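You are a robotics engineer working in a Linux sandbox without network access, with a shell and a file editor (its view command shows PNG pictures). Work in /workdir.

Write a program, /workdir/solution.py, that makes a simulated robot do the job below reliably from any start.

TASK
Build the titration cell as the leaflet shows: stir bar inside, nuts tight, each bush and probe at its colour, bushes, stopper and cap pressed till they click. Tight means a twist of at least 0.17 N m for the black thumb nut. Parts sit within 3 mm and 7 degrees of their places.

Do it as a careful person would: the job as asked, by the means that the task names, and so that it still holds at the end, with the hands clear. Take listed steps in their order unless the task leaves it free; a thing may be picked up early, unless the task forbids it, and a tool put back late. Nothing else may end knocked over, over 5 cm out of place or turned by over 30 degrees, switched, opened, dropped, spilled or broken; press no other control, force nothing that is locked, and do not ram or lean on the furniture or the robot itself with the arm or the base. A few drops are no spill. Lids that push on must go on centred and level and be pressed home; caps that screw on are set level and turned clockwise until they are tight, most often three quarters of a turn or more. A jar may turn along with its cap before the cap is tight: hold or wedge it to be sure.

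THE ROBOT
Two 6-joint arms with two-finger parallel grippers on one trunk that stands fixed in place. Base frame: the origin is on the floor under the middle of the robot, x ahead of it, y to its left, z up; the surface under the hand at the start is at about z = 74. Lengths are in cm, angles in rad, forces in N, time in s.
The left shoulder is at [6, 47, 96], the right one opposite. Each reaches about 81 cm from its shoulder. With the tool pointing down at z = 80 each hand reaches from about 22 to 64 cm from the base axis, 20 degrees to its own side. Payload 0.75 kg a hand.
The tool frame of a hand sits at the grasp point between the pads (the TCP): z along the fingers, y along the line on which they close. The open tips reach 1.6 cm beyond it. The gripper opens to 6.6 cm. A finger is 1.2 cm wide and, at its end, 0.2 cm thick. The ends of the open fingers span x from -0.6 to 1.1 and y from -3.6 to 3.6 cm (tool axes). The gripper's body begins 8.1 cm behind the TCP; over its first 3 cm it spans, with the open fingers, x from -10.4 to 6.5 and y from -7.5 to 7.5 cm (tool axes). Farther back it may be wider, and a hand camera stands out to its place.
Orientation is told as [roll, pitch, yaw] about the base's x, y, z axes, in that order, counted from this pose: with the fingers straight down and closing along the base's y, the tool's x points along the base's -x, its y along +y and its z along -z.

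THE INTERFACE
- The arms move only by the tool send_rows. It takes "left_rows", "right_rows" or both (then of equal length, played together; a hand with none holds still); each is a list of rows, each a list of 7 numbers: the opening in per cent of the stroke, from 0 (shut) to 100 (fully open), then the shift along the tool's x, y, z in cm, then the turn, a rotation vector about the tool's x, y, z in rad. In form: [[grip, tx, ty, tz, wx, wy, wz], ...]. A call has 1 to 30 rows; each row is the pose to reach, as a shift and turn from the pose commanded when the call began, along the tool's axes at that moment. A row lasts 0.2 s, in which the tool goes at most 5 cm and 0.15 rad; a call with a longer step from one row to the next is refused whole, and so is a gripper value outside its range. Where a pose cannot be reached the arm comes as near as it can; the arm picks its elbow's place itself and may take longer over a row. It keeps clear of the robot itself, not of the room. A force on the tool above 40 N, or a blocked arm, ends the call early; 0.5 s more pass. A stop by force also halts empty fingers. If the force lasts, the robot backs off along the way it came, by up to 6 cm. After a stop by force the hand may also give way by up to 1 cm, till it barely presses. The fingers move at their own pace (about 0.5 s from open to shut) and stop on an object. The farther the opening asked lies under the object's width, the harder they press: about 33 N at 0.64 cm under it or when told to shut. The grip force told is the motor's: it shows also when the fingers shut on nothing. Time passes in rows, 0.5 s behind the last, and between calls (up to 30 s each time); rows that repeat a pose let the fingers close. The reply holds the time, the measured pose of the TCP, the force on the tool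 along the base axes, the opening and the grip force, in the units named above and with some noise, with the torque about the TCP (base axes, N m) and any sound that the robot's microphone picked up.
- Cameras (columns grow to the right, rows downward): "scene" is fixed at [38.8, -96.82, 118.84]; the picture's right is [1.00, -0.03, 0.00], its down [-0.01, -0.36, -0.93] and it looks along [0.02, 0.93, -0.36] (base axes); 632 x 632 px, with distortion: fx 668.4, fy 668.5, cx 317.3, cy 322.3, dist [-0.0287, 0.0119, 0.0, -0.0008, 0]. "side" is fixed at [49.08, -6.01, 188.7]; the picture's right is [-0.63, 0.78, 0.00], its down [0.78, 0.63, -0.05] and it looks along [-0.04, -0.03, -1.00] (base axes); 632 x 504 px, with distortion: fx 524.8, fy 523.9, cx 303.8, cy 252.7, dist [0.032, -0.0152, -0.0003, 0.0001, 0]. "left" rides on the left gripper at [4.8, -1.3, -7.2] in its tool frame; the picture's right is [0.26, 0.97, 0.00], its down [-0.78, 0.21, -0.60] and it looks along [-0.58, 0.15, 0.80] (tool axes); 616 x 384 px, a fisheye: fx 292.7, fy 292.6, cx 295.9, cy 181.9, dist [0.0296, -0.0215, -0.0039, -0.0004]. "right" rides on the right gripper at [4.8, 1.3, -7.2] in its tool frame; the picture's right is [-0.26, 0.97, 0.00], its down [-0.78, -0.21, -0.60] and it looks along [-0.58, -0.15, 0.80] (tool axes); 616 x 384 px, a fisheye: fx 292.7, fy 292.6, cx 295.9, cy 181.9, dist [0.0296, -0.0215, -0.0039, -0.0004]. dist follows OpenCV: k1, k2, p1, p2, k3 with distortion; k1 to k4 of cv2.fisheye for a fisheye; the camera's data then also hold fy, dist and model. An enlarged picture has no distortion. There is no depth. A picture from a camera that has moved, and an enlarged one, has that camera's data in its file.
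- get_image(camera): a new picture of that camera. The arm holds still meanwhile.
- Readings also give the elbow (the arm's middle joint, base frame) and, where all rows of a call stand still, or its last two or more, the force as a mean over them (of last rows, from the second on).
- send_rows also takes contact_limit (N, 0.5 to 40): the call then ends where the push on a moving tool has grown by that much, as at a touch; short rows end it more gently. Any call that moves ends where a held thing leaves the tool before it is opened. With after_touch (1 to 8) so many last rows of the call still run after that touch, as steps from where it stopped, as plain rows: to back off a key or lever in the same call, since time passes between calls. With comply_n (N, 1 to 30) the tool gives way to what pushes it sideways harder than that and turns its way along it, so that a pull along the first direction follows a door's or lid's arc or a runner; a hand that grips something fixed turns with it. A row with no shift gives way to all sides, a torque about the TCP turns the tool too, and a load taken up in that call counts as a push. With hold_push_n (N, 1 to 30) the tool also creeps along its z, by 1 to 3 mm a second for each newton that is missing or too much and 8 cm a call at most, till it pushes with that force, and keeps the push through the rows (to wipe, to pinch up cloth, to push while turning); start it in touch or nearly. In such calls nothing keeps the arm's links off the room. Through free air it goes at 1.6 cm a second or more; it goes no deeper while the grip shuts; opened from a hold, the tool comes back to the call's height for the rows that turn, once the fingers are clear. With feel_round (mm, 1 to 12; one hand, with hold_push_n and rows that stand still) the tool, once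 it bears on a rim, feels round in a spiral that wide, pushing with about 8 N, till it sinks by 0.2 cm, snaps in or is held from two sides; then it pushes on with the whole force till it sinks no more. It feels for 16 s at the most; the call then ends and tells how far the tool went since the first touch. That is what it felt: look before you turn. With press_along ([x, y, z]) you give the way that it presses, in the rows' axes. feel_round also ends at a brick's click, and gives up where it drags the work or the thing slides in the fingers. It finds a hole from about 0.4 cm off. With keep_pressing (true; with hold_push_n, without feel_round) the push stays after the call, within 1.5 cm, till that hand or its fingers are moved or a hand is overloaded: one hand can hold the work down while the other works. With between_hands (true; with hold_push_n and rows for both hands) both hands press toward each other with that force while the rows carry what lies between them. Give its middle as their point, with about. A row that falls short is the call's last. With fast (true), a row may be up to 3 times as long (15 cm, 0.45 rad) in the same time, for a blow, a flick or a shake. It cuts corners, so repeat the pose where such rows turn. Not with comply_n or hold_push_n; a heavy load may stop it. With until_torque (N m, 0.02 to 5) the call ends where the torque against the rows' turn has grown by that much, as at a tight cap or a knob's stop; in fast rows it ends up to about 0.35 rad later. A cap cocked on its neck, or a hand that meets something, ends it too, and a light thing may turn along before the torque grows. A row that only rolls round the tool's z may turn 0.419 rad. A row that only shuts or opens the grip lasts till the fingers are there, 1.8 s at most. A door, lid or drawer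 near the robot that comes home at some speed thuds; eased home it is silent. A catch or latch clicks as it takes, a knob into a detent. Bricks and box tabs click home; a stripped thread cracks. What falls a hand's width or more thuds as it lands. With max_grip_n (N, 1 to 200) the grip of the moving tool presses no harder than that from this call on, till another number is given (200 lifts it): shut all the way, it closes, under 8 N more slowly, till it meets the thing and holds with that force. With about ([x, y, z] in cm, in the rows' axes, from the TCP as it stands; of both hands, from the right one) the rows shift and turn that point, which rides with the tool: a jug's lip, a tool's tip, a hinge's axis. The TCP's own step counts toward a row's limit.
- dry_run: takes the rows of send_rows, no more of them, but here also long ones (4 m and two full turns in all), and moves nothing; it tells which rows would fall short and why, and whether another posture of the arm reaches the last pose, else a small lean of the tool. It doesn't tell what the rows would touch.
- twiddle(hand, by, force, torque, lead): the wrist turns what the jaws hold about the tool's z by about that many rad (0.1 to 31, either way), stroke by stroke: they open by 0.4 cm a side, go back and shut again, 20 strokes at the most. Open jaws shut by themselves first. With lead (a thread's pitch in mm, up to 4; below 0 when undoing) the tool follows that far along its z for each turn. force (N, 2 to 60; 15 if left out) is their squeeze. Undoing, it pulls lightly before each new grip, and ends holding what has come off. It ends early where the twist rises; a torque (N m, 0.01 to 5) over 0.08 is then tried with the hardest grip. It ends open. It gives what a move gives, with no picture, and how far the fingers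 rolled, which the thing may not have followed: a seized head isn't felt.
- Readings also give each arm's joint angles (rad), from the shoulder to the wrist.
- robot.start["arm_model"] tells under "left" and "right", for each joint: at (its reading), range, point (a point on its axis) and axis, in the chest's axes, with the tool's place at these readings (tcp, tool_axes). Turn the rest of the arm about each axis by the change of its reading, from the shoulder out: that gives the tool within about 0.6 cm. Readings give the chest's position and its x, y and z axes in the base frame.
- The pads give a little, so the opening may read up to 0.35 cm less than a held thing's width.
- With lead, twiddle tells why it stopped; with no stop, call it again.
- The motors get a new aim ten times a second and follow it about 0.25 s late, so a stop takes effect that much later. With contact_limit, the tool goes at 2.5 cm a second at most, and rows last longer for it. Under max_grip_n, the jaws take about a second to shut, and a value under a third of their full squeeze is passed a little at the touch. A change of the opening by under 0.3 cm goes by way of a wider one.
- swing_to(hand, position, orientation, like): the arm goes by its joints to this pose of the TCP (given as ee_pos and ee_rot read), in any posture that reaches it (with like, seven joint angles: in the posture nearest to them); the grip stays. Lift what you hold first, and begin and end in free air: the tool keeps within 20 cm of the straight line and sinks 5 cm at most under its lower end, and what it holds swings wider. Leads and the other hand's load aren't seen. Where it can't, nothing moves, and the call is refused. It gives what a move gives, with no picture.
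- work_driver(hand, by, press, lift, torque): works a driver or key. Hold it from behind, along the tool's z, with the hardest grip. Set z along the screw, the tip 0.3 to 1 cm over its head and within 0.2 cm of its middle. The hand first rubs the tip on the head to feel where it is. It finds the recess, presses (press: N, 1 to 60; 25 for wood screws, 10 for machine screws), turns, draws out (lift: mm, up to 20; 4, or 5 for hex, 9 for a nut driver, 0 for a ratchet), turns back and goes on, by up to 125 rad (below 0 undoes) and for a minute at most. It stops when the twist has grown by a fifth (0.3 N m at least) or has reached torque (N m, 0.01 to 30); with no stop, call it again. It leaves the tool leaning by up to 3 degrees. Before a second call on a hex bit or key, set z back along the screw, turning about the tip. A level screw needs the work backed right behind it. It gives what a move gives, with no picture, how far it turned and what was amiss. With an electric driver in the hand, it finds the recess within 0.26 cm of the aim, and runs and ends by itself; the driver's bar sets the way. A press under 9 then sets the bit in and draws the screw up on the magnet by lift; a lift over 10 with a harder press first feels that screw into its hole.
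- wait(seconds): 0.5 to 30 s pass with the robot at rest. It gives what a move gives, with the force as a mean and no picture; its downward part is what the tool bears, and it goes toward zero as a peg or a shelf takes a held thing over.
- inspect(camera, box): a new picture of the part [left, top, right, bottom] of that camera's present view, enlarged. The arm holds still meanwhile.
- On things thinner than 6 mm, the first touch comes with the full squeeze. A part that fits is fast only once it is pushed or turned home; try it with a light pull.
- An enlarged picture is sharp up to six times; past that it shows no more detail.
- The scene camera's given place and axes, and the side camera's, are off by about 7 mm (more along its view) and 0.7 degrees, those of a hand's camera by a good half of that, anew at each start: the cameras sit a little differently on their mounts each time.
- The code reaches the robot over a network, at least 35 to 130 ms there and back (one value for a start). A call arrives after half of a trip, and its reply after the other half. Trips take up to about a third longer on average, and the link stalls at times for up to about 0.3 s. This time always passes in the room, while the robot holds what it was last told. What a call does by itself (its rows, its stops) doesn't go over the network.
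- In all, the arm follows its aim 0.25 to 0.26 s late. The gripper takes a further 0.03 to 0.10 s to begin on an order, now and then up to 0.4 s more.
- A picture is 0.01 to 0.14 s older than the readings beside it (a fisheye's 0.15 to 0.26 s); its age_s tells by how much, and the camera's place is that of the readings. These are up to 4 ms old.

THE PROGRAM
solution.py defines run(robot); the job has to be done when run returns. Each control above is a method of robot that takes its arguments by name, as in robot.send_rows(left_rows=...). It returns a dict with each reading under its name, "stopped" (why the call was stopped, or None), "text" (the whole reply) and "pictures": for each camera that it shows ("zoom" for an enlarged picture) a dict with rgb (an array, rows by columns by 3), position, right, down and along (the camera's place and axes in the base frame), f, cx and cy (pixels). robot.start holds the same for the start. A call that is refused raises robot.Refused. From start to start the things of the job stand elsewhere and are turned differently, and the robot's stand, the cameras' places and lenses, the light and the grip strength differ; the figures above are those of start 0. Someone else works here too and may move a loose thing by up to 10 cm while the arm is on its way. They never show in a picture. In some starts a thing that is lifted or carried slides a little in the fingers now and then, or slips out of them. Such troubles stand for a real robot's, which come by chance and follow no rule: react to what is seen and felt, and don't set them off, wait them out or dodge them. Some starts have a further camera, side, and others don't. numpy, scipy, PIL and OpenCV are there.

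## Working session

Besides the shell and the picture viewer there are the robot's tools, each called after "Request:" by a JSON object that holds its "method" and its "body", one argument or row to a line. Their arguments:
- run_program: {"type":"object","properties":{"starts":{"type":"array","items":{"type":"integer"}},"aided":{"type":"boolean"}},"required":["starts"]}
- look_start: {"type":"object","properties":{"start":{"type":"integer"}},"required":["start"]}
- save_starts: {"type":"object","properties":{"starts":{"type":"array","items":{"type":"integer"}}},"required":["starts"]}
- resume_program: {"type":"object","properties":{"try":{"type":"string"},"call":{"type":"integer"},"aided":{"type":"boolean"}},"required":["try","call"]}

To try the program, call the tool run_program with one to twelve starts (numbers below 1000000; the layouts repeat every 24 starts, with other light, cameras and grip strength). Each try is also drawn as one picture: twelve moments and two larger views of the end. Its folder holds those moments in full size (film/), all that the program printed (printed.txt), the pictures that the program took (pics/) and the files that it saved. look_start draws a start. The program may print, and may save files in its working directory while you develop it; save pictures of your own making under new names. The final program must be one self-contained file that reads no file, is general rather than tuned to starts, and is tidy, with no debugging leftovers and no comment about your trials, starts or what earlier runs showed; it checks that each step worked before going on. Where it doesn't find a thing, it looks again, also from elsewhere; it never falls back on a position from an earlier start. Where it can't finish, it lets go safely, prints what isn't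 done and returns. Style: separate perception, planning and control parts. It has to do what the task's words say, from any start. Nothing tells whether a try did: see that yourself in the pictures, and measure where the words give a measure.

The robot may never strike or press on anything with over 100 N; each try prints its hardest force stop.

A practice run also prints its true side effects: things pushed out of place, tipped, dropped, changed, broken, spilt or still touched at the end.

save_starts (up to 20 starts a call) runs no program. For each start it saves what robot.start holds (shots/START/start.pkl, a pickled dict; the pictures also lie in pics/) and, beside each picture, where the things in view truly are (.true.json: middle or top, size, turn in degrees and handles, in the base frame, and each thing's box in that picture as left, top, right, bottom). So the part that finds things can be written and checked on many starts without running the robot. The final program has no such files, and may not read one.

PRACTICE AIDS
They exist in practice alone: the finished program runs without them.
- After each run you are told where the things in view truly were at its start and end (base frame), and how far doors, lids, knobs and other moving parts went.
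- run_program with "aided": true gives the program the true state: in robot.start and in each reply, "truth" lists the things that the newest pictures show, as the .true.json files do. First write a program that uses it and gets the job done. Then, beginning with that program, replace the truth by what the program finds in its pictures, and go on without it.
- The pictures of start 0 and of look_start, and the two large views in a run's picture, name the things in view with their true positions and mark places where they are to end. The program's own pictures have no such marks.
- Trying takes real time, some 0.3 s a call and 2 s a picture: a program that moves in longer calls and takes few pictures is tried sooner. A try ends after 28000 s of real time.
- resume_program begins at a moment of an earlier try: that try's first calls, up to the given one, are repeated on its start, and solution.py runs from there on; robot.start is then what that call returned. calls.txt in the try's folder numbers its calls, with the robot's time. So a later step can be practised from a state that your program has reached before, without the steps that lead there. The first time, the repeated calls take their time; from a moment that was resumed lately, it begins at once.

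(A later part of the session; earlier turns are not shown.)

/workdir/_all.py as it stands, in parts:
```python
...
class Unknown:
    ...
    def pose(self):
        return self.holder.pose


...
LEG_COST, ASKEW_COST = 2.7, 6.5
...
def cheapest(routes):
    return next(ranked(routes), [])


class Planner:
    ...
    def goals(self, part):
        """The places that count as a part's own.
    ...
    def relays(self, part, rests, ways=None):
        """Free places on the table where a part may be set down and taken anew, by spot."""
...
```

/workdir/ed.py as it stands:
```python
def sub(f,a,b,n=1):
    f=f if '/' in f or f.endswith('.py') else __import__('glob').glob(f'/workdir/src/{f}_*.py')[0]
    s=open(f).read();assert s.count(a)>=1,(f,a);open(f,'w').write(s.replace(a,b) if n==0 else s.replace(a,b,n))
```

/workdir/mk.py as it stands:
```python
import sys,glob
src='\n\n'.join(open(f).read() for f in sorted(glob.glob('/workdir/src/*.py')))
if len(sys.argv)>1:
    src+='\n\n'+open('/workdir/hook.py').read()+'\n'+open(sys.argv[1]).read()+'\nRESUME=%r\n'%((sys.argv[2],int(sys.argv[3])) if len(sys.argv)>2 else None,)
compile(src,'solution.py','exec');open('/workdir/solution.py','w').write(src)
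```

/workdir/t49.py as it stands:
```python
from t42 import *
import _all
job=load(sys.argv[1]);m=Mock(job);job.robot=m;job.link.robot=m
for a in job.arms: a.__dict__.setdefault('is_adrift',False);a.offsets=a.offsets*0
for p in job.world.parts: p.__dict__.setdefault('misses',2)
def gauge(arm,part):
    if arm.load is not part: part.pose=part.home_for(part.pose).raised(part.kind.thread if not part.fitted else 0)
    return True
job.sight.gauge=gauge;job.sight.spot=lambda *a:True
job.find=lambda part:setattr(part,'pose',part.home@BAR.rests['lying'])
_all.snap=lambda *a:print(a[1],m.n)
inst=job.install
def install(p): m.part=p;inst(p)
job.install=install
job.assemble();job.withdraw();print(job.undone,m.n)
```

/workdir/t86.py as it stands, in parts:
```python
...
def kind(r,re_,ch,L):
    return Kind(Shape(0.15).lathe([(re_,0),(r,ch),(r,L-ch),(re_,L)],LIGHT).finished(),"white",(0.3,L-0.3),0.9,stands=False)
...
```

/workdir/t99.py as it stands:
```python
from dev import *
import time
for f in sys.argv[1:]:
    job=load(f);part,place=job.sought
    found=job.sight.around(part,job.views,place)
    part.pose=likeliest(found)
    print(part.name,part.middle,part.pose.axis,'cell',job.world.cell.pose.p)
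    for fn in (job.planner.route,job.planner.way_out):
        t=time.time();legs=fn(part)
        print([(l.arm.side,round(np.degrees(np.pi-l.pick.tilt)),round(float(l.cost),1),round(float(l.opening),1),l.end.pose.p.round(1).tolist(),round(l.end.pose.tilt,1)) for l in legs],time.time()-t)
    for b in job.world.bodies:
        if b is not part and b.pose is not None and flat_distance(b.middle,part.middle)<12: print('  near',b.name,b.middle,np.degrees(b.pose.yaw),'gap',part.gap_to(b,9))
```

```bash
cd /workdir && export OMP_NUM_THREADS=1 && python3 - <<'EOF'
from ed import sub
sub('f','''        legs = cheapest(routes + [[start, relay, goal]
                                  for spot in spots for relay in spot for goal in goals])
        if legs:
            return legs
        spots = self.relays(part, [rest for rest in kind.rests if rest in ("upright", "lying")])
        return cheapest([[start, first, second, goal] for spot in spots for goal in goals[:1]
                         for first, second in itertools.permutations(spot, 2)])
''','''        routes += [[start, relay, goal] for spot in spots for relay in spot for goal in goals]
        legs, has_tumbled = cheapest(routes), kind.stands and part.pose.tilt > 1.0
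        if legs and not (has_tumbled and legs[-1].cost > 2 * LEG_COST):
            return legs
        spots = self.relays(part, [rest for rest in kind.rests if rest in ("upright", "lying")])
        return cheapest(routes + [[start, *pair, goal] for spot in spots for goal in goals[:1]
                                  for pair in itertools.permutations(spot, 2)])
''')
EOF
python3 t99.py runs/056_start271/find_0*.bin runs/056_start266/find_0*.bin runs/055_start264/find_0724.bin runs/055_start267/find_0738.bin runs/055_start266/find_0740.bin runs/055_start280/find_0903.bin | grep -v near; python3 mk.py x/overturn.py
```

```text
    match left thumb nut 1.00@55.0,19.5,74.7 0.69@55.1,19.5,74.7
left thumb nut [55.   19.54 74.75] [0. 0. 1.] cell [47.57  0.07 74.  ]
[('left', 28, 2.3, 4.3, [49.0, 7.9, 85.0], 0.0)] 0.1412827968597412
[] 1.7881393432617188e-05
    match orange bush 0.95@54.9,19.5,75.1 0.80@54.7,19.7,75.1 0.56@54.5,19.5,75.0
orange bush [54.89 19.51 75.1 ] [ 0. -0. -1.] cell [47.57  0.07 74.  ]
[('left', 54, 4.6, 3.8, [39.9, 24.5, 75.0], 1.6), ('left', 48, 4.3, 3.8, [39.9, 24.5, 74.0], 0.0), ('left', 42, 2.7, 3.8, [48.7, 3.1, 84.2], 0.0)] 9.670405387878418
[('left', 30, 2.7, 3.8, [54.9, 14.5, 76.2], 3.1)] 0.14589452743530273
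    match left thumb nut 1.05@36.2,16.9,74.7 0.77@36.3,16.8,74.7 0.39@36.1,17.6,75.2
left thumb nut [36.18 16.91 74.75] [0. 0. 1.] cell [53.19 -5.27 74.  ]
[('left', 42, 2.5, 4.3, [54.6, 2.5, 85.0], 0.0)] 0.062441349029541016
[] 1.811981201171875e-05
    match orange bush 0.94@36.1,1.8,75.1 0.77@36.0,2.0,75.1 0.50@35.9,1.9,75.0
orange bush [36.13  1.79 75.1 ] [ 0. -0. -1.] cell [53.19 -5.27 74.  ]
[('left', 51, 5.1, 3.8, [36.0, 11.9, 75.0], 1.6), ('left', 48, 5.1, 3.8, [36.0, 11.9, 74.0], 0.0), ('right', 35, 2.8, 3.8, [54.3, -2.1, 84.0], 0.0)] 16.87825083732605
[('right', 30, 2.6, 3.8, [36.0, 6.9, 76.2], 3.1)] 0.1175994873046875
    match stopper 0.80@37.0,-14.5,75.5 0.46@37.1,-15.0,74.8 0.44@37.7,-14.4,74.8
stopper [ 37.04 -14.47  75.5 ] [ 0.  0. -1.] cell [48.21 -0.01 74.  ]
[('right', 51, 12.2, 3.4, [35.0, -9.4, 74.8], 1.6), ('left', 35, 3.4, 3.4, [48.3, 0.0, 85.6], 0.0)] 2.459744453430176
[('right', 15, 2.6, 3.4, [30.0, -4.4, 77.0], 3.1)] 0.21792817115783691
    match stopper 0.71@31.3,-8.3,75.5 0.45@31.3,-8.3,75.5 0.38@31.2,-7.7,74.8
stopper [31.26 -8.34 75.5 ] [ 0.  0. -1.] cell [47.75 -4.97 74.  ]
[('left', 54, 4.8, 3.4, [40.1, 25.5, 74.8], 1.6), ('left', 42, 3.6, 3.4, [47.7, -5.0, 85.6], 0.0)] 1.1610922813415527
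[('left', 30, 2.5, 3.4, [35.1, -4.5, 77.0], 3.1)] 0.18400359153747559
    match green bush 0.85@49.9,-20.7,75.1 0.57@50.0,-21.0,75.0 0.53@49.7,-20.6,75.0
    match green bush 0.39@66.2,-20.0,81.8 0.38@66.2,-20.2,81.8
green bush [ 49.94 -20.74  75.1 ] [ 0.  0. -1.] cell [53.22 -5.29 74.  ]
[] 1.1219241619110107
[('right', 0, 4.2, 3.8, [36.1, -3.2, 76.2], 3.1)] 1.1099858283996582
    match stopper 0.66@33.5,-10.9,74.8 0.58@33.4,-11.0,74.8 0.56@33.4,-11.0,74.8
stopper [ 33.48 -10.88  74.79] [-0.84 -0.54  0.  ] cell [ 53.25 -10.73  74.  ]
[('right', 28, 4.1, 3.4, [53.3, -10.7, 85.6], 0.0)] 0.17611432075500488
[('left', 30, 2.3, 4.8, [59.9, 15.0, 74.8], 1.6)] 0.8146398067474365
```

Request:
{"method": "run_program", "body": {
  "starts": [264,266,269,271,277,285],
  "aided": true
}}

```text
start 264: the program ran to its end; ended at 950 s after 677 calls; force stops 0; side effects: none; picture: runs/057_start264/film.png
truly, at the start (base frame, cm): long stir bar middle [27.4, 15.9, 74.5], turned 41.0 degrees; cell lid middle [54.6, 26.5, 75.5], turned -7.0 degrees; blue electrode middle [53.4, -27.3, 79.8], turned -107.0 degrees; yellow temperature probe middle [49.4, -23.4, 79.4], turned -107.0 degrees; red dosing tip middle [47.9, -28.2, 79.6], turned -107.0 degrees; green gas frit middle [54.9, -22.5, 79.4], turned -107.0 degrees; orange drying tube middle [51.9, -32.1, 81.3], turned -107.0 degrees; black thumb nut middle [34.1, 28.2, 74.7], turned -102.0 degrees; black thumb nut middle [31.6, 21.1, 74.7], turned 143.0 degrees; blue port bush middle [36.2, 17.4, 75.1], turned -122.0 degrees; yellow port bush middle [49.1, 15.7, 75.1], turned -141.0 degrees; red port bush middle [46.8, -13.2, 75.1], turned 161.0 degrees; green port bush middle [59.0, -39.7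, 75.1], turned -51.0 degrees; orange port bush middle [33.2, 4.5, 75.1], turned -75.0 degrees; orange drying tube cap middle [39.1, -24.1, 74.6], turned 71.0 degrees; purple stopper middle [37.3, -9.4, 75.5], turned 72.0 degrees
truly, at the end (base frame, cm): long stir bar middle [27.4, 15.9, 74.5], turned 41.0 degrees; cell lid middle [48.0, 0.0, 85.5], turned -90.0 degrees; blue electrode middle [53.4, -27.3, 79.8], turned -107.0 degrees; yellow temperature probe middle [49.4, -23.4, 79.4], turned -107.0 degrees; red dosing tip middle [47.9, -28.2, 79.6], turned -107.0 degrees; green gas frit middle [54.9, -22.5, 79.4], turned -107.0 degrees; orange drying tube middle [49.0, 3.1, 86.7], turned -118.0 degrees; black thumb nut middle [34.1, 28.2, 74.7], turned -102.0 degrees; black thumb nut middle [49.4, 7.8, 86.3], turned -150.0 degrees; blue port bush middle [36.2, 17.4, 75.1], turned -122.0 degrees; yellow port bush middle [49.1, 15.7, 75.1], turned -141.0 degrees; red port bush middle [46.8, -13.2, 75.1], turned 161.0 degrees; green port bush middle [59.0, -39.7, 75.1], turned -51.0 degrees; orange port bush middle [49.0, 3.2, 85.1], turned -88.0 degrees; orange drying tube cap middle [49.0, 3.1, 90.3], turned 44.0 degrees; purple stopper middle [48.0, 0.0, 87.1], turned 167.0 degrees
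SET left thumb nut True [([34.1, 28.2, 74.7], 0), ([39.7, 25.4, 74.7], 180)] meant [39.97 25.58 74.75]
TROUBLE the left thumb nut seems turned another way at each look
  done [([34.1, 28.2, 74.7], 0), ([49.4, 7.8, 86.3], 0)] is not tight 195
SET orange bush True [([39.8, 25.4, 75.1], 180)] meant [39.97 25.58 75.1 ]
TROUBLE the orange bush is not where it was
  done [([49.0, 3.2, 85.1], 0)] None 318
TROUBLE the stopper is not where it was
SET stopper True [([38.6, -0.3, 74.8], 90)] meant [38.57 -0.82 75.5 ]
  done [([48.1, 0.0, 87.1], 0)] None 504
  done [] None 531
SET cap True [([39.8, 25.4, 74.7], 180)] meant [39.97 25.58 74.65]
  done [([49.0, 3.1, 90.3], 0)] None 650
end 655 t=1326 14:02:18

start 266: the program ran to its end; ended at 876 s after 634 calls; force stops 0; side effects: none; picture: runs/057_start266/film.png
truly, at the start (base frame, cm): long stir bar middle [41.6, -7.5, 74.5], turned -49.0 degrees; cell lid middle [63.1, 16.3, 75.5], turned 89.0 degrees; blue electrode middle [63.1, -24.2, 79.8], turned -122.0 degrees; yellow temperature probe middle [60.2, -19.5, 79.4], turned -122.0 degrees; red dosing tip middle [57.5, -23.7, 79.6], turned -122.0 degrees; green gas frit middle [65.7, -20.0, 79.4], turned -122.0 degrees; orange drying tube middle [60.5, -28.5, 81.3], turned -122.0 degrees; black thumb nut middle [34.4, 22.6, 74.7], turned 132.0 degrees; black thumb nut middle [38.7, 10.5, 74.7], turned 145.0 degrees; blue port bush middle [46.5, 21.1, 75.1], turned 108.0 degrees; yellow port bush middle [44.6, 10.4, 75.1], turned 136.0 degrees; red port bush middle [41.1, -16.2, 75.1], turned -6.0 degrees; green port bush middle [49.0, -24.7, 75.1], turned -84.0 degrees; orange port bush middle [39.6, 3.6, 75.1], turned 149.0 degrees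; orange drying tube cap middle [46.1, -29.0, 74.6], turned 64.0 degrees; purple stopper middle [48.9, -18.4, 75.5], turned 54.0 degrees
truly, at the end (base frame, cm): long stir bar middle [41.6, -7.5, 74.5], turned -49.0 degrees; cell lid middle [53.1, -5.0, 85.5], turned -90.0 degrees; blue electrode middle [63.1, -24.2, 79.8], turned -122.0 degrees; yellow temperature probe middle [60.2, -19.5, 79.4], turned -122.0 degrees; red dosing tip middle [57.5, -23.7, 79.6], turned -122.0 degrees; green gas frit middle [65.7, -20.0, 79.4], turned -122.0 degrees; orange drying tube middle [54.1, -1.8, 86.7], turned -88.0 degrees; black thumb nut middle [34.4, 22.6, 74.7], turned 132.0 degrees; black thumb nut middle [54.4, 2.8, 86.3], turned 163.0 degrees; blue port bush middle [46.5, 21.1, 75.1], turned 108.0 degrees; yellow port bush middle [44.6, 10.4, 75.1], turned 136.0 degrees; red port bush middle [41.1, -16.2, 75.1], turned -6.0 degrees; green port bush middle [49.0, -24.7, 75.1], turned -84.0 degrees; orange port bush middle [54.1, -1.8, 85.1], turned -34.0 degrees; orange drying tube cap middle [54.1, -1.8, 90.3], turned 76.0 degrees; purple stopper middle [53.1, -5.0, 87.1], turned 78.0 degrees
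SET left thumb nut True [([34.4, 22.6, 74.7], 0), ([35.8, 17.1, 74.7], 180)] meant [36.02 16.86 74.75]
  done [([34.4, 22.6, 74.7], 0), ([54.4, 2.8, 86.3], 0)] is not tight 202
SET orange bush True [] meant [36.02 11.86 75.1 ]
  done [([53.9, -1.9, 85.1], 0)] None 333
SET stopper True [([35.8, 17.0, 75.5], 180)] meant [36.02 16.86 75.5 ]
  done [([53.0, -5.0, 87.1], 0)] None 485
  done [] None 511
SET cap True [([35.7, -13.0, 74.7], 180)] meant [ 36.02 -13.14  74.65]
  done [([54.1, -1.8, 90.3], 0)] None 604
end 609 t=1202 14:02:18

start 269: the program ran to its end; ended at 933 s after 665 calls; force stops 0; side effects: none; picture: runs/057_start269/film.png
truly, at the start (base frame, cm): long stir bar middle [48.4, 20.8, 74.5], turned -42.0 degrees; cell lid middle [68.1, 23.8, 75.5], turned 7.0 degrees; blue electrode middle [63.1, -26.7, 79.8], turned -65.0 degrees; yellow temperature probe middle [57.5, -26.5, 79.4], turned -65.0 degrees; red dosing tip middle [59.6, -31.0, 79.6], turned -65.0 degrees; green gas frit middle [61.0, -22.1, 79.4], turned -65.0 degrees; orange drying tube middle [65.2, -31.2, 81.3], turned -65.0 degrees; black thumb nut middle [40.3, 23.4, 74.7], turned -102.0 degrees; black thumb nut middle [38.2, 12.8, 74.7], turned -110.0 degrees; blue port bush middle [47.7, 26.0, 75.1], turned -63.0 degrees; yellow port bush middle [55.2, 18.4, 75.1], turned -30.0 degrees; red port bush middle [50.2, -13.8, 75.1], turned -111.0 degrees; green port bush middle [49.5, -36.7, 75.1], turned 104.0 degrees; orange port bush middle [42.2, -1.7, 75.1], turned 16.0 degrees; orange drying tube cap middle [37.3, -18.8, 74.6], turned 158.0 degrees; purple stopper middle [45.9, -5.9, 75.5], turned -53.0 degrees
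truly, at the end (base frame, cm): long stir bar middle [48.4, 20.8, 74.5], turned -42.0 degrees; cell lid middle [57.9, 0.0, 85.5], turned -90.0 degrees; blue electrode middle [63.1, -26.7, 79.8], turned -65.0 degrees; yellow temperature probe middle [57.5, -26.5, 79.4], turned -65.0 degrees; red dosing tip middle [59.6, -31.0, 79.6], turned -65.0 degrees; green gas frit middle [61.0, -22.1, 79.4], turned -65.0 degrees; orange drying tube middle [58.9, 3.1, 86.7], turned -51.0 degrees; black thumb nut middle [40.3, 23.4, 74.7], turned -102.0 degrees; black thumb nut middle [59.4, 7.8, 86.3], turned 148.0 degrees; blue port bush middle [47.7, 26.0, 75.1], turned -63.0 degrees; yellow port bush middle [55.2, 18.4, 75.1], turned -30.0 degrees; red port bush middle [50.2, -13.8, 75.1], turned -111.0 degrees; green port bush middle [49.5, -36.7, 75.1], turned 104.0 degrees; orange port bush middle [59.0, 3.1, 85.1], turned 70.0 degrees; orange drying tube cap middle [58.9, 3.1, 90.3], turned 90.0 degrees; purple stopper middle [57.9, 0.0, 87.1], turned 45.0 degrees
TROUBLE the left thumb nut is not where it was
SET left thumb nut True [([40.3, 23.4, 74.7], 0), ([41.0, 17.8, 74.7], 180)] meant [40.68 18.17 74.75]
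  done [([40.3, 23.4, 74.7], 0), ([59.4, 7.8, 86.3], 0)] is not tight 260
SET orange bush True [([46.2, -24.0, 75.1], 180)] meant [ 46.51 -23.57  75.1 ]
  done [([58.9, 3.1, 85.1], 0)] None 374
SET stopper True [([41.7, 11.1, 75.5], 180)] meant [41.51 11.43 75.5 ]
  done [([57.9, 0.0, 87.1], 0)] None 477
  done [] None 504
SET cap True [([46.3, -24.2, 74.7], 180)] meant [ 46.51 -23.57  74.65]
  done [([58.9, 3.1, 90.3], 0)] None 625
end 630 t=1230 14:02:53

start 271: the program ran to its end; ended at 820 s after 637 calls; force stops 0; side effects: none; picture: runs/057_start271/film.png
truly, at the start (base frame, cm): long stir bar middle [33.5, -4.8, 74.5], turned -38.0 degrees; cell lid middle [58.8, 22.4, 75.5], turned -65.0 degrees; blue electrode middle [56.3, -25.3, 79.8], turned -92.0 degrees; yellow temperature probe middle [51.5, -22.6, 79.4], turned -92.0 degrees; red dosing tip middle [51.2, -27.6, 79.6], turned -92.0 degrees; green gas frit middle [56.6, -20.3, 79.4], turned -92.0 degrees; orange drying tube middle [56.1, -30.3, 81.3], turned -92.0 degrees; black thumb nut middle [38.6, 21.2, 74.7], turned 98.0 degrees; black thumb nut middle [32.0, 13.6, 74.7], turned -8.0 degrees; blue port bush middle [43.0, 30.3, 75.1], turned 19.0 degrees; yellow port bush middle [40.3, 16.6, 75.1], turned 33.0 degrees; red port bush middle [40.3, -17.1, 75.1], turned 55.0 degrees; green port bush middle [37.2, -24.6, 75.1], turned 137.0 degrees; orange port bush middle [32.8, 2.7, 75.1], turned -114.0 degrees; orange drying tube cap middle [35.8, -31.5, 74.6], turned 120.0 degrees; purple stopper middle [26.8, -14.0, 75.5], turned 135.0 degrees
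truly, at the end (base frame, cm): long stir bar middle [33.5, -4.8, 74.5], turned -38.0 degrees; cell lid middle [47.9, 0.1, 85.5], turned -90.0 degrees; blue electrode middle [56.3, -25.3, 79.8], turned -92.0 degrees; yellow temperature probe middle [51.5, -22.6, 79.4], turned -92.0 degrees; red dosing tip middle [51.2, -27.6, 79.6], turned -92.0 degrees; green gas frit middle [56.6, -20.3, 79.4], turned -92.0 degrees; orange drying tube middle [48.9, 3.2, 86.7], turned -43.0 degrees; black thumb nut middle [49.4, 7.8, 86.3], turned 105.0 degrees; black thumb nut middle [32.0, 13.6, 74.7], turned -8.0 degrees; blue port bush middle [43.0, 30.3, 75.1], turned 19.0 degrees; yellow port bush middle [40.3, 16.6, 75.1], turned 33.0 degrees; red port bush middle [40.3, -17.1, 75.1], turned 55.0 degrees; green port bush middle [37.2, -24.6, 75.1], turned 137.0 degrees; orange port bush middle [49.0, 3.2, 85.1], turned -155.0 degrees; orange drying tube cap middle [48.9, 3.2, 90.3], turned 4.0 degrees; purple stopper middle [47.9, 0.1, 87.1], turned -113.0 degrees
SET left thumb nut True [([55.3, 19.6, 74.7], 180), ([32.0, 13.6, 74.7], 0)] meant [54.85 19.5  74.75]
  done [([49.4, 7.8, 86.3], 0), ([32.0, 13.6, 74.7], 0)] is not tight 190
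SET orange bush True [([55.2, 19.6, 75.1], 180)] meant [54.85 19.5  75.1 ]
  done [([48.9, 3.1, 85.1], 0)] None 304
SET stopper True [([55.2, 19.6, 75.5], 180)] meant [54.85 19.5  75.5 ]
  done [([48.0, 0.1, 87.1], 0)] None 449
  done [] None 478
SET cap True [] meant [54.85 19.5  74.65]
  done [([48.9, 3.2, 90.3], 0)] None 579
end 584 t=1085 14:02:52

start 277: the program ran to its end; ended at 828 s after 624 calls; force stops 0; side effects: none; picture: runs/057_start277/film.png
truly, at the start (base frame, cm): long stir bar middle [36.0, 5.3, 74.5], turned -80.0 degrees; cell lid middle [56.8, 20.3, 75.5], turned -92.0 degrees; blue electrode middle [56.2, -20.5, 79.8], turned -116.0 degrees; yellow temperature probe middle [52.8, -16.1, 79.4], turned -116.0 degrees; red dosing tip middle [50.6, -20.6, 79.6], turned -116.0 degrees; green gas frit middle [58.4, -16.1, 79.4], turned -116.0 degrees; orange drying tube middle [54.0, -25.0, 81.3], turned -116.0 degrees; black thumb nut middle [28.1, 25.7, 74.7], turned -17.0 degrees; black thumb nut middle [34.4, 16.7, 74.7], turned -52.0 degrees; blue port bush middle [39.2, 30.4, 75.1], turned 146.0 degrees; yellow port bush middle [27.7, 10.2, 75.1], turned -114.0 degrees; red port bush middle [35.8, -8.5, 75.1], turned 8.0 degrees; green port bush middle [36.8, -23.6, 75.1], turned -6.0 degrees; orange port bush middle [45.6, 19.9, 75.1], turned 62.0 degrees; orange drying tube cap middle [41.2, -31.5, 74.6], turned -34.0 degrees; purple stopper middle [27.2, -11.7, 75.5], turned 44.0 degrees
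truly, at the end (base frame, cm): long stir bar middle [36.0, 5.3, 74.5], turned -80.0 degrees; cell lid middle [48.0, 0.0, 85.5], turned -90.0 degrees; blue electrode middle [56.2, -20.5, 79.8], turned -116.0 degrees; yellow temperature probe middle [52.8, -16.1, 79.4], turned -116.0 degrees; red dosing tip middle [50.6, -20.6, 79.6], turned -117.0 degrees; green gas frit middle [58.4, -16.1, 79.4], turned -116.0 degrees; orange drying tube middle [49.1, 3.2, 86.7], turned -117.0 degrees; black thumb nut middle [49.4, 7.8, 86.3], turned 95.0 degrees; black thumb nut middle [34.4, 16.7, 74.7], turned -52.0 degrees; blue port bush middle [39.2, 30.4, 75.1], turned 146.0 degrees; yellow port bush middle [27.7, 10.2, 75.1], turned -114.0 degrees; red port bush middle [35.8, -8.5, 75.1], turned 8.0 degrees; green port bush middle [36.8, -23.6, 75.1], turned -6.0 degrees; orange port bush middle [49.1, 3.1, 85.1], turned 47.0 degrees; orange drying tube cap middle [49.1, 3.2, 90.3], turned -152.0 degrees; purple stopper middle [48.0, 0.0, 87.1], turned -118.0 degrees
SET left thumb nut True [([34.3, 24.6, 74.7], 180), ([34.4, 16.7, 74.7], 0)] meant [34.19 24.51 74.75]
  done [([49.4, 7.8, 86.3], 0), ([34.4, 16.7, 74.7], 0)] is not tight 211
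SET orange bush True [] meant [54.19 19.51 75.1 ]
  done [([49.0, 3.0, 85.1], 0)] None 330
SET stopper True [([54.3, 19.7, 75.5], 180)] meant [54.19 19.51 75.5 ]
  done [([48.0, 0.0, 87.1], 0)] None 456
  done [] None 486
SET cap True [([39.2, -30.7, 74.7], 180)] meant [ 39.19 -30.49  74.65]
  done [([49.1, 3.2, 90.3], 0)] None 592
end 597 t=1123 14:02:18

start 285: the program ran to its end; ended at 912 s after 704 calls; force stops 0; side effects: none; picture: runs/057_start285/film.png
truly, at the start (base frame, cm): long stir bar middle [37.2, 15.0, 74.5], turned -174.0 degrees; cell lid middle [56.8, 22.6, 75.5], turned 69.0 degrees; blue electrode middle [54.7, -25.8, 79.8], turned -100.0 degrees; yellow temperature probe middle [50.3, -22.4, 79.4], turned -100.0 degrees; red dosing tip middle [49.3, -27.3, 79.6], turned -100.0 degrees; green gas frit middle [55.6, -20.8, 79.4], turned -100.0 degrees; orange drying tube middle [53.8, -30.7, 81.3], turned -100.0 degrees; black thumb nut middle [34.6, 28.2, 74.7], turned 12.0 degrees; black thumb nut middle [34.2, 21.3, 74.7], turned -50.0 degrees; blue port bush middle [45.5, 26.1, 75.1], turned -146.0 degrees; yellow port bush middle [40.4, 27.5, 75.1], turned 149.0 degrees; red port bush middle [34.7, -9.6, 75.1], turned 123.0 degrees; green port bush middle [30.7, -29.1, 75.1], turned 132.0 degrees; orange port bush middle [42.7, 19.7, 75.1], turned 113.0 degrees; orange drying tube cap middle [39.3, -20.7, 74.6], turned 135.0 degrees; purple stopper middle [34.8, -4.4, 75.5], turned -138.0 degrees
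truly, at the end (base frame, cm): long stir bar middle [37.2, 15.0, 74.5], turned -174.0 degrees; cell lid middle [48.0, 0.0, 85.5], turned -90.0 degrees; blue electrode middle [54.7, -25.8, 79.8], turned -100.0 degrees; yellow temperature probe middle [50.3, -22.4, 79.4], turned -100.0 degrees; red dosing tip middle [49.3, -27.3, 79.6], turned -100.0 degrees; green gas frit middle [55.6, -20.8, 79.4], turned -100.0 degrees; orange drying tube middle [49.0, 3.1, 86.7], turned -46.0 degrees; black thumb nut middle [34.6, 28.2, 74.7], turned 12.0 degrees; black thumb nut middle [49.4, 7.8, 86.3], turned -91.0 degrees; blue port bush middle [45.5, 26.1, 75.1], turned -146.0 degrees; yellow port bush middle [40.4, 27.5, 75.1], turned 149.0 degrees; red port bush middle [34.7, -9.6, 75.1], turned 123.0 degrees; green port bush middle [30.7, -29.1, 75.1], turned 132.0 degrees; orange port bush middle [49.0, 3.1, 85.1], turned 148.0 degrees; orange drying tube cap middle [49.0, 3.1, 90.3], turned -166.0 degrees; purple stopper middle [48.0, 0.0, 87.1], turned -115.0 degrees
SET left thumb nut True [([34.6, 28.2, 74.7], 0), ([34.3, 21.2, 74.7], 180)] meant [33.81 21.2  74.75]
  done [([34.6, 28.2, 74.7], 0), ([49.4, 7.8, 86.3], 0)] is not tight 213
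SET orange bush True [([36.1, 4.0, 75.1], 180)] meant [35.47  4.12 75.1 ]
  done [([48.9, 3.1, 85.1], 0)] None 348
SET stopper True [([35.9, -1.1, 75.5], 180)] meant [35.47 -0.88 75.5 ]
TROUBLE the stopper seems turned another way at each look
  done [([48.0, 0.0, 87.1], 0)] None 475
  done [] None 512
SET cap True [([41.0, -30.7, 74.7], 180)] meant [ 40.47 -30.88  74.65]
  done [([49.0, 3.1, 90.3], 0)] None 619
end 624 t=1248 14:02:18
```

```bash
cd /workdir && export OMP_NUM_THREADS=1 && python3 mkfinal.py && wc -l solution.py && diff <(cat bak/solution_final_048.py) solution.py | wc -l && timeout 500 python3 t49.py runs/027_start10/state_0059.bin 2>&1 | tail -15
```

```text
once: []
never read: ['_']
idle in settle ['trim', 'trim']
2673 lines; {100: 0, 105: 0, 110: 0}
2672 solution.py
367
leg red probe [('right', 28, np.float64(2.4))]
  at [0. 0. 0. 0. 0.] True 0
red probe 1369
leg cap [('right', 28, np.float64(3.0))]
  at [ 0.  0.  0. -0.  0.] True -1
  at [0. 0. 0. 0. 0.] True -1
  at [0. 0. 0. 0. 0.] True -1
  at [0. 0. 0. 0. 0.] True -1
  at [0. 0. 0. 0. 0.] True -1
  at [0. 0. 0. 0. 0.] True -1
  at [0. 0. 0. 0. 0.] True -1
  at [0. 0. 0. 0. 0.] True -1
  at [0. 0. 0. 0. 0.] True -1
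cap 1549
{'blue bush': 'was not heard to click', 'orange bush': 'was not heard to click', 'green bush': 'was not heard to click', 'red bush': 'was not heard to click', 'yellow bush': 'was not heard to click', 'stopper': 'was not heard to click', 'cap': 'was not heard to click'} 1554
```

```bash
cd /workdir && diff bak/solution_final_048.py solution.py
```

```text
464,465c464,471
<         """Its pose in a way to rest, with the middle of its band over the origin."""
<         return self.rests[rest].shifted(-self.rests[rest](self.mark) * [1, 1, 0])
---
>         """Its pose in a way to rest, with the middle of its colour over the origin."""
>         middle = UP * self.length / 2 if self.stands else self.mark
>         return self.rests[rest].shifted(-self.rests[rest](middle) * [1, 1, 0])
> 
>     def pinched(self, hold):
>         """For its pose in tool axes: its width between the pads, and its point midway."""
>         endwise = abs(hold.axis[1]) > 0.5
>         return (self.length, UP * self.length / 2) if endwise else (self.width, self.mark)
472a479,485
> def nut_shape():
>     shape = stack((rod(0.72, 0, 0.4), DARK), (rod(1.24, 0.4, 1.5), DARK)).paint(0.34, 1.5, DARK)
>     for radius, z in ((0.72, 0.0), (0.72, 0.4), (1.24, 0.4)):
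>         shape.rim(radius, z, (0, -1), (1, 0), ORIGIN, EITHER)
>     return shape
> 
> 
510,511c523
< NUT = Kind(stack((rod(0.72, 0, 0.4), DARK), (rod(1.24, 0.4, 1.5), DARK)).paint(0.34, 1.5, DARK),
<            "black", (0.5, 1.5), 2.5, STUD_TOP - POST_TOP - LID_TOP, thread=0.62)
---
> NUT = Kind(nut_shape(), "black", (0.5, 1.5), 2.5, STUD_TOP - POST_TOP - LID_TOP, thread=0.62)
1065c1077
< GAUGED, SEEN, SPOTTED, SEATED, DOUBTLESS = 0.5, 0.55, 0.6, 0.72, 0.9
---
> GAUGED, SEEN, SPOTTED, SEATED, PLAIN, DOUBTLESS = 0.5, 0.55, 0.6, 0.72, 0.75, 0.9
1098,1099c1110,1112
<         point = body.middle
<         sunk = rest != "racked" and any(body.gap_to(other, 1.0) < -0.3 for other in self.bodies)
---
>         point, is_upset = body.middle, rest != part.kind.first_rest
>         overlap = -min(body.gap_to(other, 1.0) for other in self.bodies)
>         sunk = rest != "racked" and overlap > (0.6 if is_upset else 0.3)
1103c1116
<                 + 0.1 * (rest != part.kind.first_rest) + 0.004 * way)
---
>                 + 0.1 * is_upset + 0.004 * way)
1250c1263
<     """A thing on a level face, fitted from the best of some poses to the nearest views of it."""
---
>     """A thing on a level face, fitted from a rough pose to the nearest views of it."""
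1252,1253c1265,1266
<     def __init__(self, thing, guesses, views, turn, covers):
<         self.thing, self.body = thing, thing.at(guesses[0])
---
>     def __init__(self, thing, guess, turn, views, covers):
>         self.thing, self.body, self.turn = thing, thing.at(guess), turn
1260c1273
<             self.refine(guesses, top, turn)
---
>             self.refine(top, turn)
1262c1275
<     def refine(self, guesses, top, turn):
---
>     def refine(self, top, turn):
1264,1269c1277,1278
<         trials = []
<         for guess in guesses:
<             twist, score = best_move(self.views[:4], [self.thing.at(guess)], self.covers,
<                                      twists, top, 0.2)
<             trials.append((score, guess.turned(rot_exp(twist[3:]), top).shifted(twist[:3])))
<         self.body.pose = max(trials, key=lambda trial: trial[0])[1]
---
>         twist, _ = best_move(self.views[:4], [self.body], self.covers, twists, top, 0.2)
>         self.body.pose = self.body.pose.turned(rot_exp(twist[3:]), top).shifted(twist[:3])
1274a1284,1289
>     @property
>     def evidence(self):
>         """How many more of its edges show than fail to."""
>         count = sum(len(Edges(view, self.body, self.covers)) for view in self.views)
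>         return (2 * self.share - 1) * count
> 
1347,1349c1362,1363
<         """What may be a part in one of its ways to rest: (merit, poses, slack in yaw, covers)."""
<         kind = part.kind
<         resting = kind.centred(rest)
---
>         """Where a part may be in one of its ways to rest: (merit, pose of the spot under it)."""
>         kind, resting = part.kind, part.kind.centred(rest)
1351,1360c1365,1368
<         corners = resting(kind.shape.hull.corners)[:, :2]
<         if kind is LID:
<             yaws, headings, slack = np.arange(36) * np.pi / 18, [0.0, np.pi], kind.spin_slack
<         elif kind is BAR:
<             yaws, headings, slack = np.arange(12) * np.pi / 12, [0.0], 0.2
<         else:
<             corners, yaws = circle(kind.width / 2, 12), [0.0]
<             headings, slack = [0.0], kind.spin_slack
<             if rest == "lying":
<                 headings, slack = np.arange(8) * np.pi / 4, 0.26
---
>         corners, yaws = circle(kind.width / 2, 12), [0.0]
>         if kind in (LID, BAR):
>             corners = resting(kind.shape.hull.corners)[:, :2]
>             yaws = np.arange(36) * np.pi / 18 if kind is LID else np.arange(12) * np.pi / 12
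1362,1364c1370,1371
<             poses = [Pose(at, rot_z(yaw + heading)) @ resting for heading in headings]
<             if self.world.is_free(poses[0](kind.mark)):
<                 yield merit, poses, slack, [Body("socket", SOCKET, Pose(at))] * (rest == "racked")
---
>             if self.world.is_free(at + UP * resting(kind.mark)):
>                 yield merit, Pose(at, rot_z(yaw))
1370,1373c1377,1380
<             candidates = self.candidates(part, rest, sheet)
<             for merit, guesses, slack, covers in itertools.islice(candidates, 5):
<                 if merit > least:
<                     match = Match(part, guesses, views, slack, world.bodies + covers)
---
>             for merit, spot in itertools.islice(self.candidates(part, rest, sheet), 5):
>                 covers = world.bodies + [Body("socket", SOCKET, spot)] * (rest == "racked")
>                 for guess in rested_guesses(part.kind, rest, spot) if merit > least else []:
>                     match = Match(part, *guess, views, covers)
1388,1389c1395,1396
<         seated = [part.home.raised(height) for height in set(np.linspace(0, part.kind.thread, 3))]
<         match = Match(part, seated, views, 0.0, self.world.covers(part))
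---
>         match = closest(Match(part, part.home.raised(height), 0.0, views, self.world.covers(part))
>                         for height in set(np.linspace(0, part.kind.thread, 3)))
1429c1436
<         blocks = [Match(Body("block", BLOCK), [Pose(at, rot_z(yaw))], views, 0.12, world.bodies)
---
>         blocks = [Match(Body("block", BLOCK), Pose(at, rot_z(yaw)), 0.12, views, world.bodies)
1439,1442c1446,1457
<         """Locates a loose part from close by; False if it is no longer where it was."""
<         view = self.zoom(arm, part.middle, part.shape.hull.radius + 2.0)
<         turn = 0.1 if part.pose.tilt > 0.5 else part.kind.spin_slack
<         match = Match(part, [part.pose], [view], turn, self.world.bodies)
---
>         """Locates a loose part from close by; False if it is no longer where it was.
> 
>         One that hardly matches or was once lost may rest in another way than it seemed from afar.
>         """
>         view, kind = self.zoom(arm, part.middle, part.shape.hull.radius + 2.0), part.kind
>         turn = 0.1 if part.pose.tilt > 0.5 else kind.spin_slack
>         match = Match(part, part.pose, turn, [view], self.world.bodies)
>         if kind.stands and (match.share < SEATED or part.last_seen is not None):
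>             under = Pose([*part.middle[:2], part.bottom], rot_z(part.pose.yaw))
>             others = [Match(part, *guess, [view], self.world.bodies) for rest in kind.rests
>                       for guess in rested_guesses(kind, rest, under)]
>             match = closest([match, *(other for other in others if other.share > PLAIN)])
1444,1446c1459,1461
<             tilt = 0.015 if "racked" in part.kind.rests else 1e-4
<             unknown = Unknown(match.body, spread((0.5, 0.5, 0.02), (tilt, tilt, turn + 1e-4)))
<             fit([view], [match.body], match.covers, [unknown], 0.1)
---
>             tilt = 0.015 if "racked" in kind.rests else 1e-4
>             deviations = spread((0.5, 0.5, 0.02), (tilt, tilt, match.turn + 1e-4))
>             fit([view], [match.body], match.covers, [Unknown(match.body, deviations)], 0.1)
1521a1537,1548
> def rested_guesses(kind, rest, spot):
>     """Rough poses of a part that rests on a spot, each with how far it may be off in its turn."""
>     headings, turn = [0.0, np.pi] if kind is LID else [0.0], kind.spin_slack
>     if rest == "lying":
>         headings, turn = ([0.0], 0.2) if kind is BAR else (np.arange(8) * np.pi / 4, 0.26)
>     return [(spot.spun(heading) @ kind.centred(rest), turn) for heading in headings]
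> 
> 
> def closest(matches):
>     return max(matches, key=lambda match: match.evidence)
> 
> 
1572a1600
> TIP_ROOM = 1.15             # how far over the table the pads must stay when a part is laid down
1610,1612c1638,1640
<         floor = kind.length - high + 0.3
<         found += [kind.rests["overturned"].inverse() @ pinch(lean, 0.0, ORIGIN, floor)
<                   for lean in leans[2:8]]
---
>         at, floor = [kind.width / 2 - TIP_ROOM, 0, 0], kind.length - high + 0.3
>         found += [kind.rests["overturned"].inverse() @ pinch(lean, 0.0, at, floor)
>                   for lean in np.radians([0, 15, 30, 48, 51, 54])]
1615a1644,1652
> def cramped_grasps(kind):
>     """Tool poses in the frame of a lying part that take it off its middle, or by its ends."""
>     rest, ends = kind.rests["lying"], kind.length < STROKE - PICK_PLAY
>     spots = [(kind.mark + UP * along, 0.0) for along in (-0.85, -0.55, -0.25, 0.25)]
>     return [rest.inverse() @ pinch(lean, heading + back, rest(at), 0.15)
>             for at, heading in spots + [(UP * kind.length / 2, np.pi / 2)] * int(ends)
>             for lean in np.radians([0, 15, 30, 45]) for back in (0.0, np.pi)]
> 
> 
1631c1668
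<     def __init__(self, planner, part, pose, rise, is_last=False, extra=0.0):
---
>     def __init__(self, planner, part, pose, rise, ways=None, is_last=False, extra=0.0):
1634c1671
<         ways = grasps(part.kind)
---
>         ways = ways or grasps(part.kind)
1649a1687,1689
>     def width(self, way):
>         return self.part.kind.pinched(self.tool(way).inverse() @ self.pose)[0]
> 
1657c1697
<                                                 part.kind.width + play, arm.side)
---
>                                                 self.width(way) + play, arm.side)
1704c1744
<         return self.start.part.kind.width + self.start.plays[self.ways[0]]
---
>         return self.start.width(self.ways[0]) + self.start.plays[self.ways[0]]
1804c1844,1845
<         cost = (1.5 * (np.arccos(np.minimum(-R[:, 2, 2], 1.0)) - 0.5) ** 2
---
>         lean = np.arccos(np.minimum(-R[:, 2, 2], 1.0))
>         cost = (1.5 * (lean - 0.5) ** 2 + 50.0 * excess(lean, 1.1)
1829c1870
<     def relays(self, part, rests):
---
>     def relays(self, part, rests, ways=None):
1841c1882
<             spots.append([Place(self, part, pose, HOVER) for pose in poses
---
>             spots.append([Place(self, part, pose, HOVER, ways) for pose in poses
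1861,1863c1902,1904
<         legs = cheapest(routes + [[start, relay, goal]
<                                   for spot in spots for relay in spot for goal in goals])
<         if legs:
---
>         routes += [[start, relay, goal] for spot in spots for relay in spot for goal in goals]
>         legs, has_tumbled = cheapest(routes), kind.stands and part.pose.tilt > 1.0
>         if legs and not (has_tumbled and legs[-1].cost > 2 * LEG_COST):
1866,1867c1907,1918
<         return cheapest([[start, first, second, goal] for spot in spots for goal in goals[:1]
<                          for first, second in itertools.permutations(spot, 2)])
---
>         return cheapest(routes + [[start, *pair, goal] for spot in spots for goal in goals[:1]
>                                   for pair in itertools.permutations(spot, 2)])
> 
>     def way_out(self, part):
>         """The leg that takes a part which has tumbled against something to a free place."""
>         if part.pose.tilt < 1.0:
>             return []
>         rest = "lying" if part.pose.tilt < 2.0 else "overturned"
>         ways = cramped_grasps(part.kind) if rest == "lying" else None
>         start = Place(self, part, part.pose, HOVER, ways)
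>         return cheapest([[start, relay] for spot in self.relays(part, [rest], ways)
>                          for relay in spot])
1904c1955,1956
<             return arm.linkage.solve(tool.p, tool.R, q) if height else q
---
>             step = wrap(arm.linkage.solve(tool.p, tool.R, q) - q)
>             return np.clip(q + step, JOINT_LOW + 0.03, JOINT_HIGH - 0.03) if height else q
1994,1995c2046,2060
<     def holds(self, part):
<         return abs(self.width + 0.1 - part.kind.width) < 0.4
---
>     def grips(self, width):
>         return abs(self.width + 0.1 - width) < 0.4
> 
>     @property
>     def load_width(self):
>         return self.load.kind.pinched(self.hold)[0]
> 
>     @property
>     def has_lost_load(self):
>         return self.load is not None and not self.grips(self.load_width)
> 
>     @property
>     def has_seated_load(self):
>         return (self.load is not None and self.load.kind.entry > 0.0
>                 and np.linalg.norm(self.tool(self.hold.p) - self.load.home.p) < 0.5)
2003c2068
<         if self.load and not self.holds(self.load):
---
>         if self.has_lost_load:
2187c2252
< TURNING_PLAY = 1.0
---
> TURNING_OPENING = NUT.width + 1.0
2235a2301,2302
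>                 if patience < ATTEMPTS:
>                     self.take_stock()
2238d2304
<                 self.take_stock()
2245c2311
<         """Lets things come to rest, and notes what the hands have lost."""
---
>         """Lets things come to rest, and opens the hands whose load is lost or in its seat."""
2248c2314
<             if arm.load and not arm.holds(arm.load):
---
>             if arm.has_lost_load:
2250a2317,2318
>             if arm.has_seated_load:
>                 self.release(arm, STANDOFF)
2257a2326
>                 self.take_stock()
2293,2294c2362,2363
<     def reach(self, arm, tool):
<         """Takes an arm to a tool pose, once the other one looks on."""
---
>     def reach(self, arm, tool, opening=0.0):
>         """Takes a hand, open no wider than given, to a tool pose, once the other one looks on."""
2295a2365,2366
>         if arm.opening > opening:
>             arm.open_to(opening)
2384,2385c2455
<         leg = self.approach(part)
<         if np.linalg.norm(leg.start.pose.twist_to(part.pose)[3:]) > 0.15:
---
>         for leeway in (0.15, 0.7):
2386a2457,2460
>             if np.linalg.norm(leg.start.pose.twist_to(part.pose)[3:]) < leeway:
>                 break
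>         else:
>             raise Trouble(f"the {part.name} seems turned another way at each look")
2394c2468
<         legs = self.planner.route(part)
---
>         legs = self.planner.route(part) or self.planner.way_out(part)
2399c2473,2474
<         self.reach(leg.arm, leg.pick.raised(HOVER))
---
>         part.tried.append(leg.pick)
>         self.reach(leg.arm, leg.pick.raised(HOVER), leg.opening)
2402d2476
<             part.tried.append(leg.pick)
2404a2479
>         part.tried.pop()
2413c2488,2489
<         if not arm.holds(part):
---
>         width, midway = part.kind.pinched(hold)
>         if not arm.grips(width):
2417c2493
<         arm.load, arm.hold = part, hold.shifted(-hold(part.kind.mark) * [0, 1, 0])
---
>         arm.load, arm.hold = part, hold.shifted(-hold(midway) * [0, 1, 0])
2425,2427c2501,2503
<         part = arm.load
<         part.pose, arm.load = arm.tool @ arm.hold, None
<         arm.open_to(part.kind.width + RELEASE_PLAY)
---
>         width = arm.load_width
>         arm.load.pose, arm.load = arm.tool @ arm.hold, None
>         arm.open_to(width + RELEASE_PLAY)
2460c2536,2537
<         self.reach(arm, (part.pose @ leg.hold.inverse()).raised(STANDOFF))
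---
>         opening = part.kind.width + RELEASE_PLAY
>         self.reach(arm, (part.pose @ leg.hold.inverse()).raised(STANDOFF), opening)
2470c2547
<                 arm.open_to(part.kind.width + RELEASE_PLAY)
---
>                 arm.open_to(opening)
2545,2546c2622,2623
<         self.reach(arm, tools[0].raised(STANDOFF + NUT.thread))
<         arm.open_to(NUT.width + TURNING_PLAY)
---
>         self.reach(arm, tools[0].raised(STANDOFF + NUT.thread), TURNING_OPENING)
>         arm.open_to(TURNING_OPENING)
2560c2637
<             arm.open_to(NUT.width + TURNING_PLAY)
---
>             arm.open_to(TURNING_OPENING)
2583c2660
<             arm.open_to(NUT.width + TURNING_PLAY)
---
>             arm.open_to(TURNING_OPENING)
2590c2667
<         if not arm.holds(nut):
---
>         if not arm.grips(nut.kind.width):
```

```bash
cd /workdir && cp solution.py bak/solution_final_058.py && rm -rf bak/src_058 && cp -r src bak/src_058 && grep -n "open(\|pickle\|truth\|import " solution.py | head -20
```

```text
7:import copy
8:import heapq
9:import itertools
10:from dataclasses import dataclass, field
11:from functools import cached_property, lru_cache
13:import cv2
14:import numpy as np
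15:from scipy.spatial import ConvexHull
16:from scipy.spatial.transform import Rotation
```

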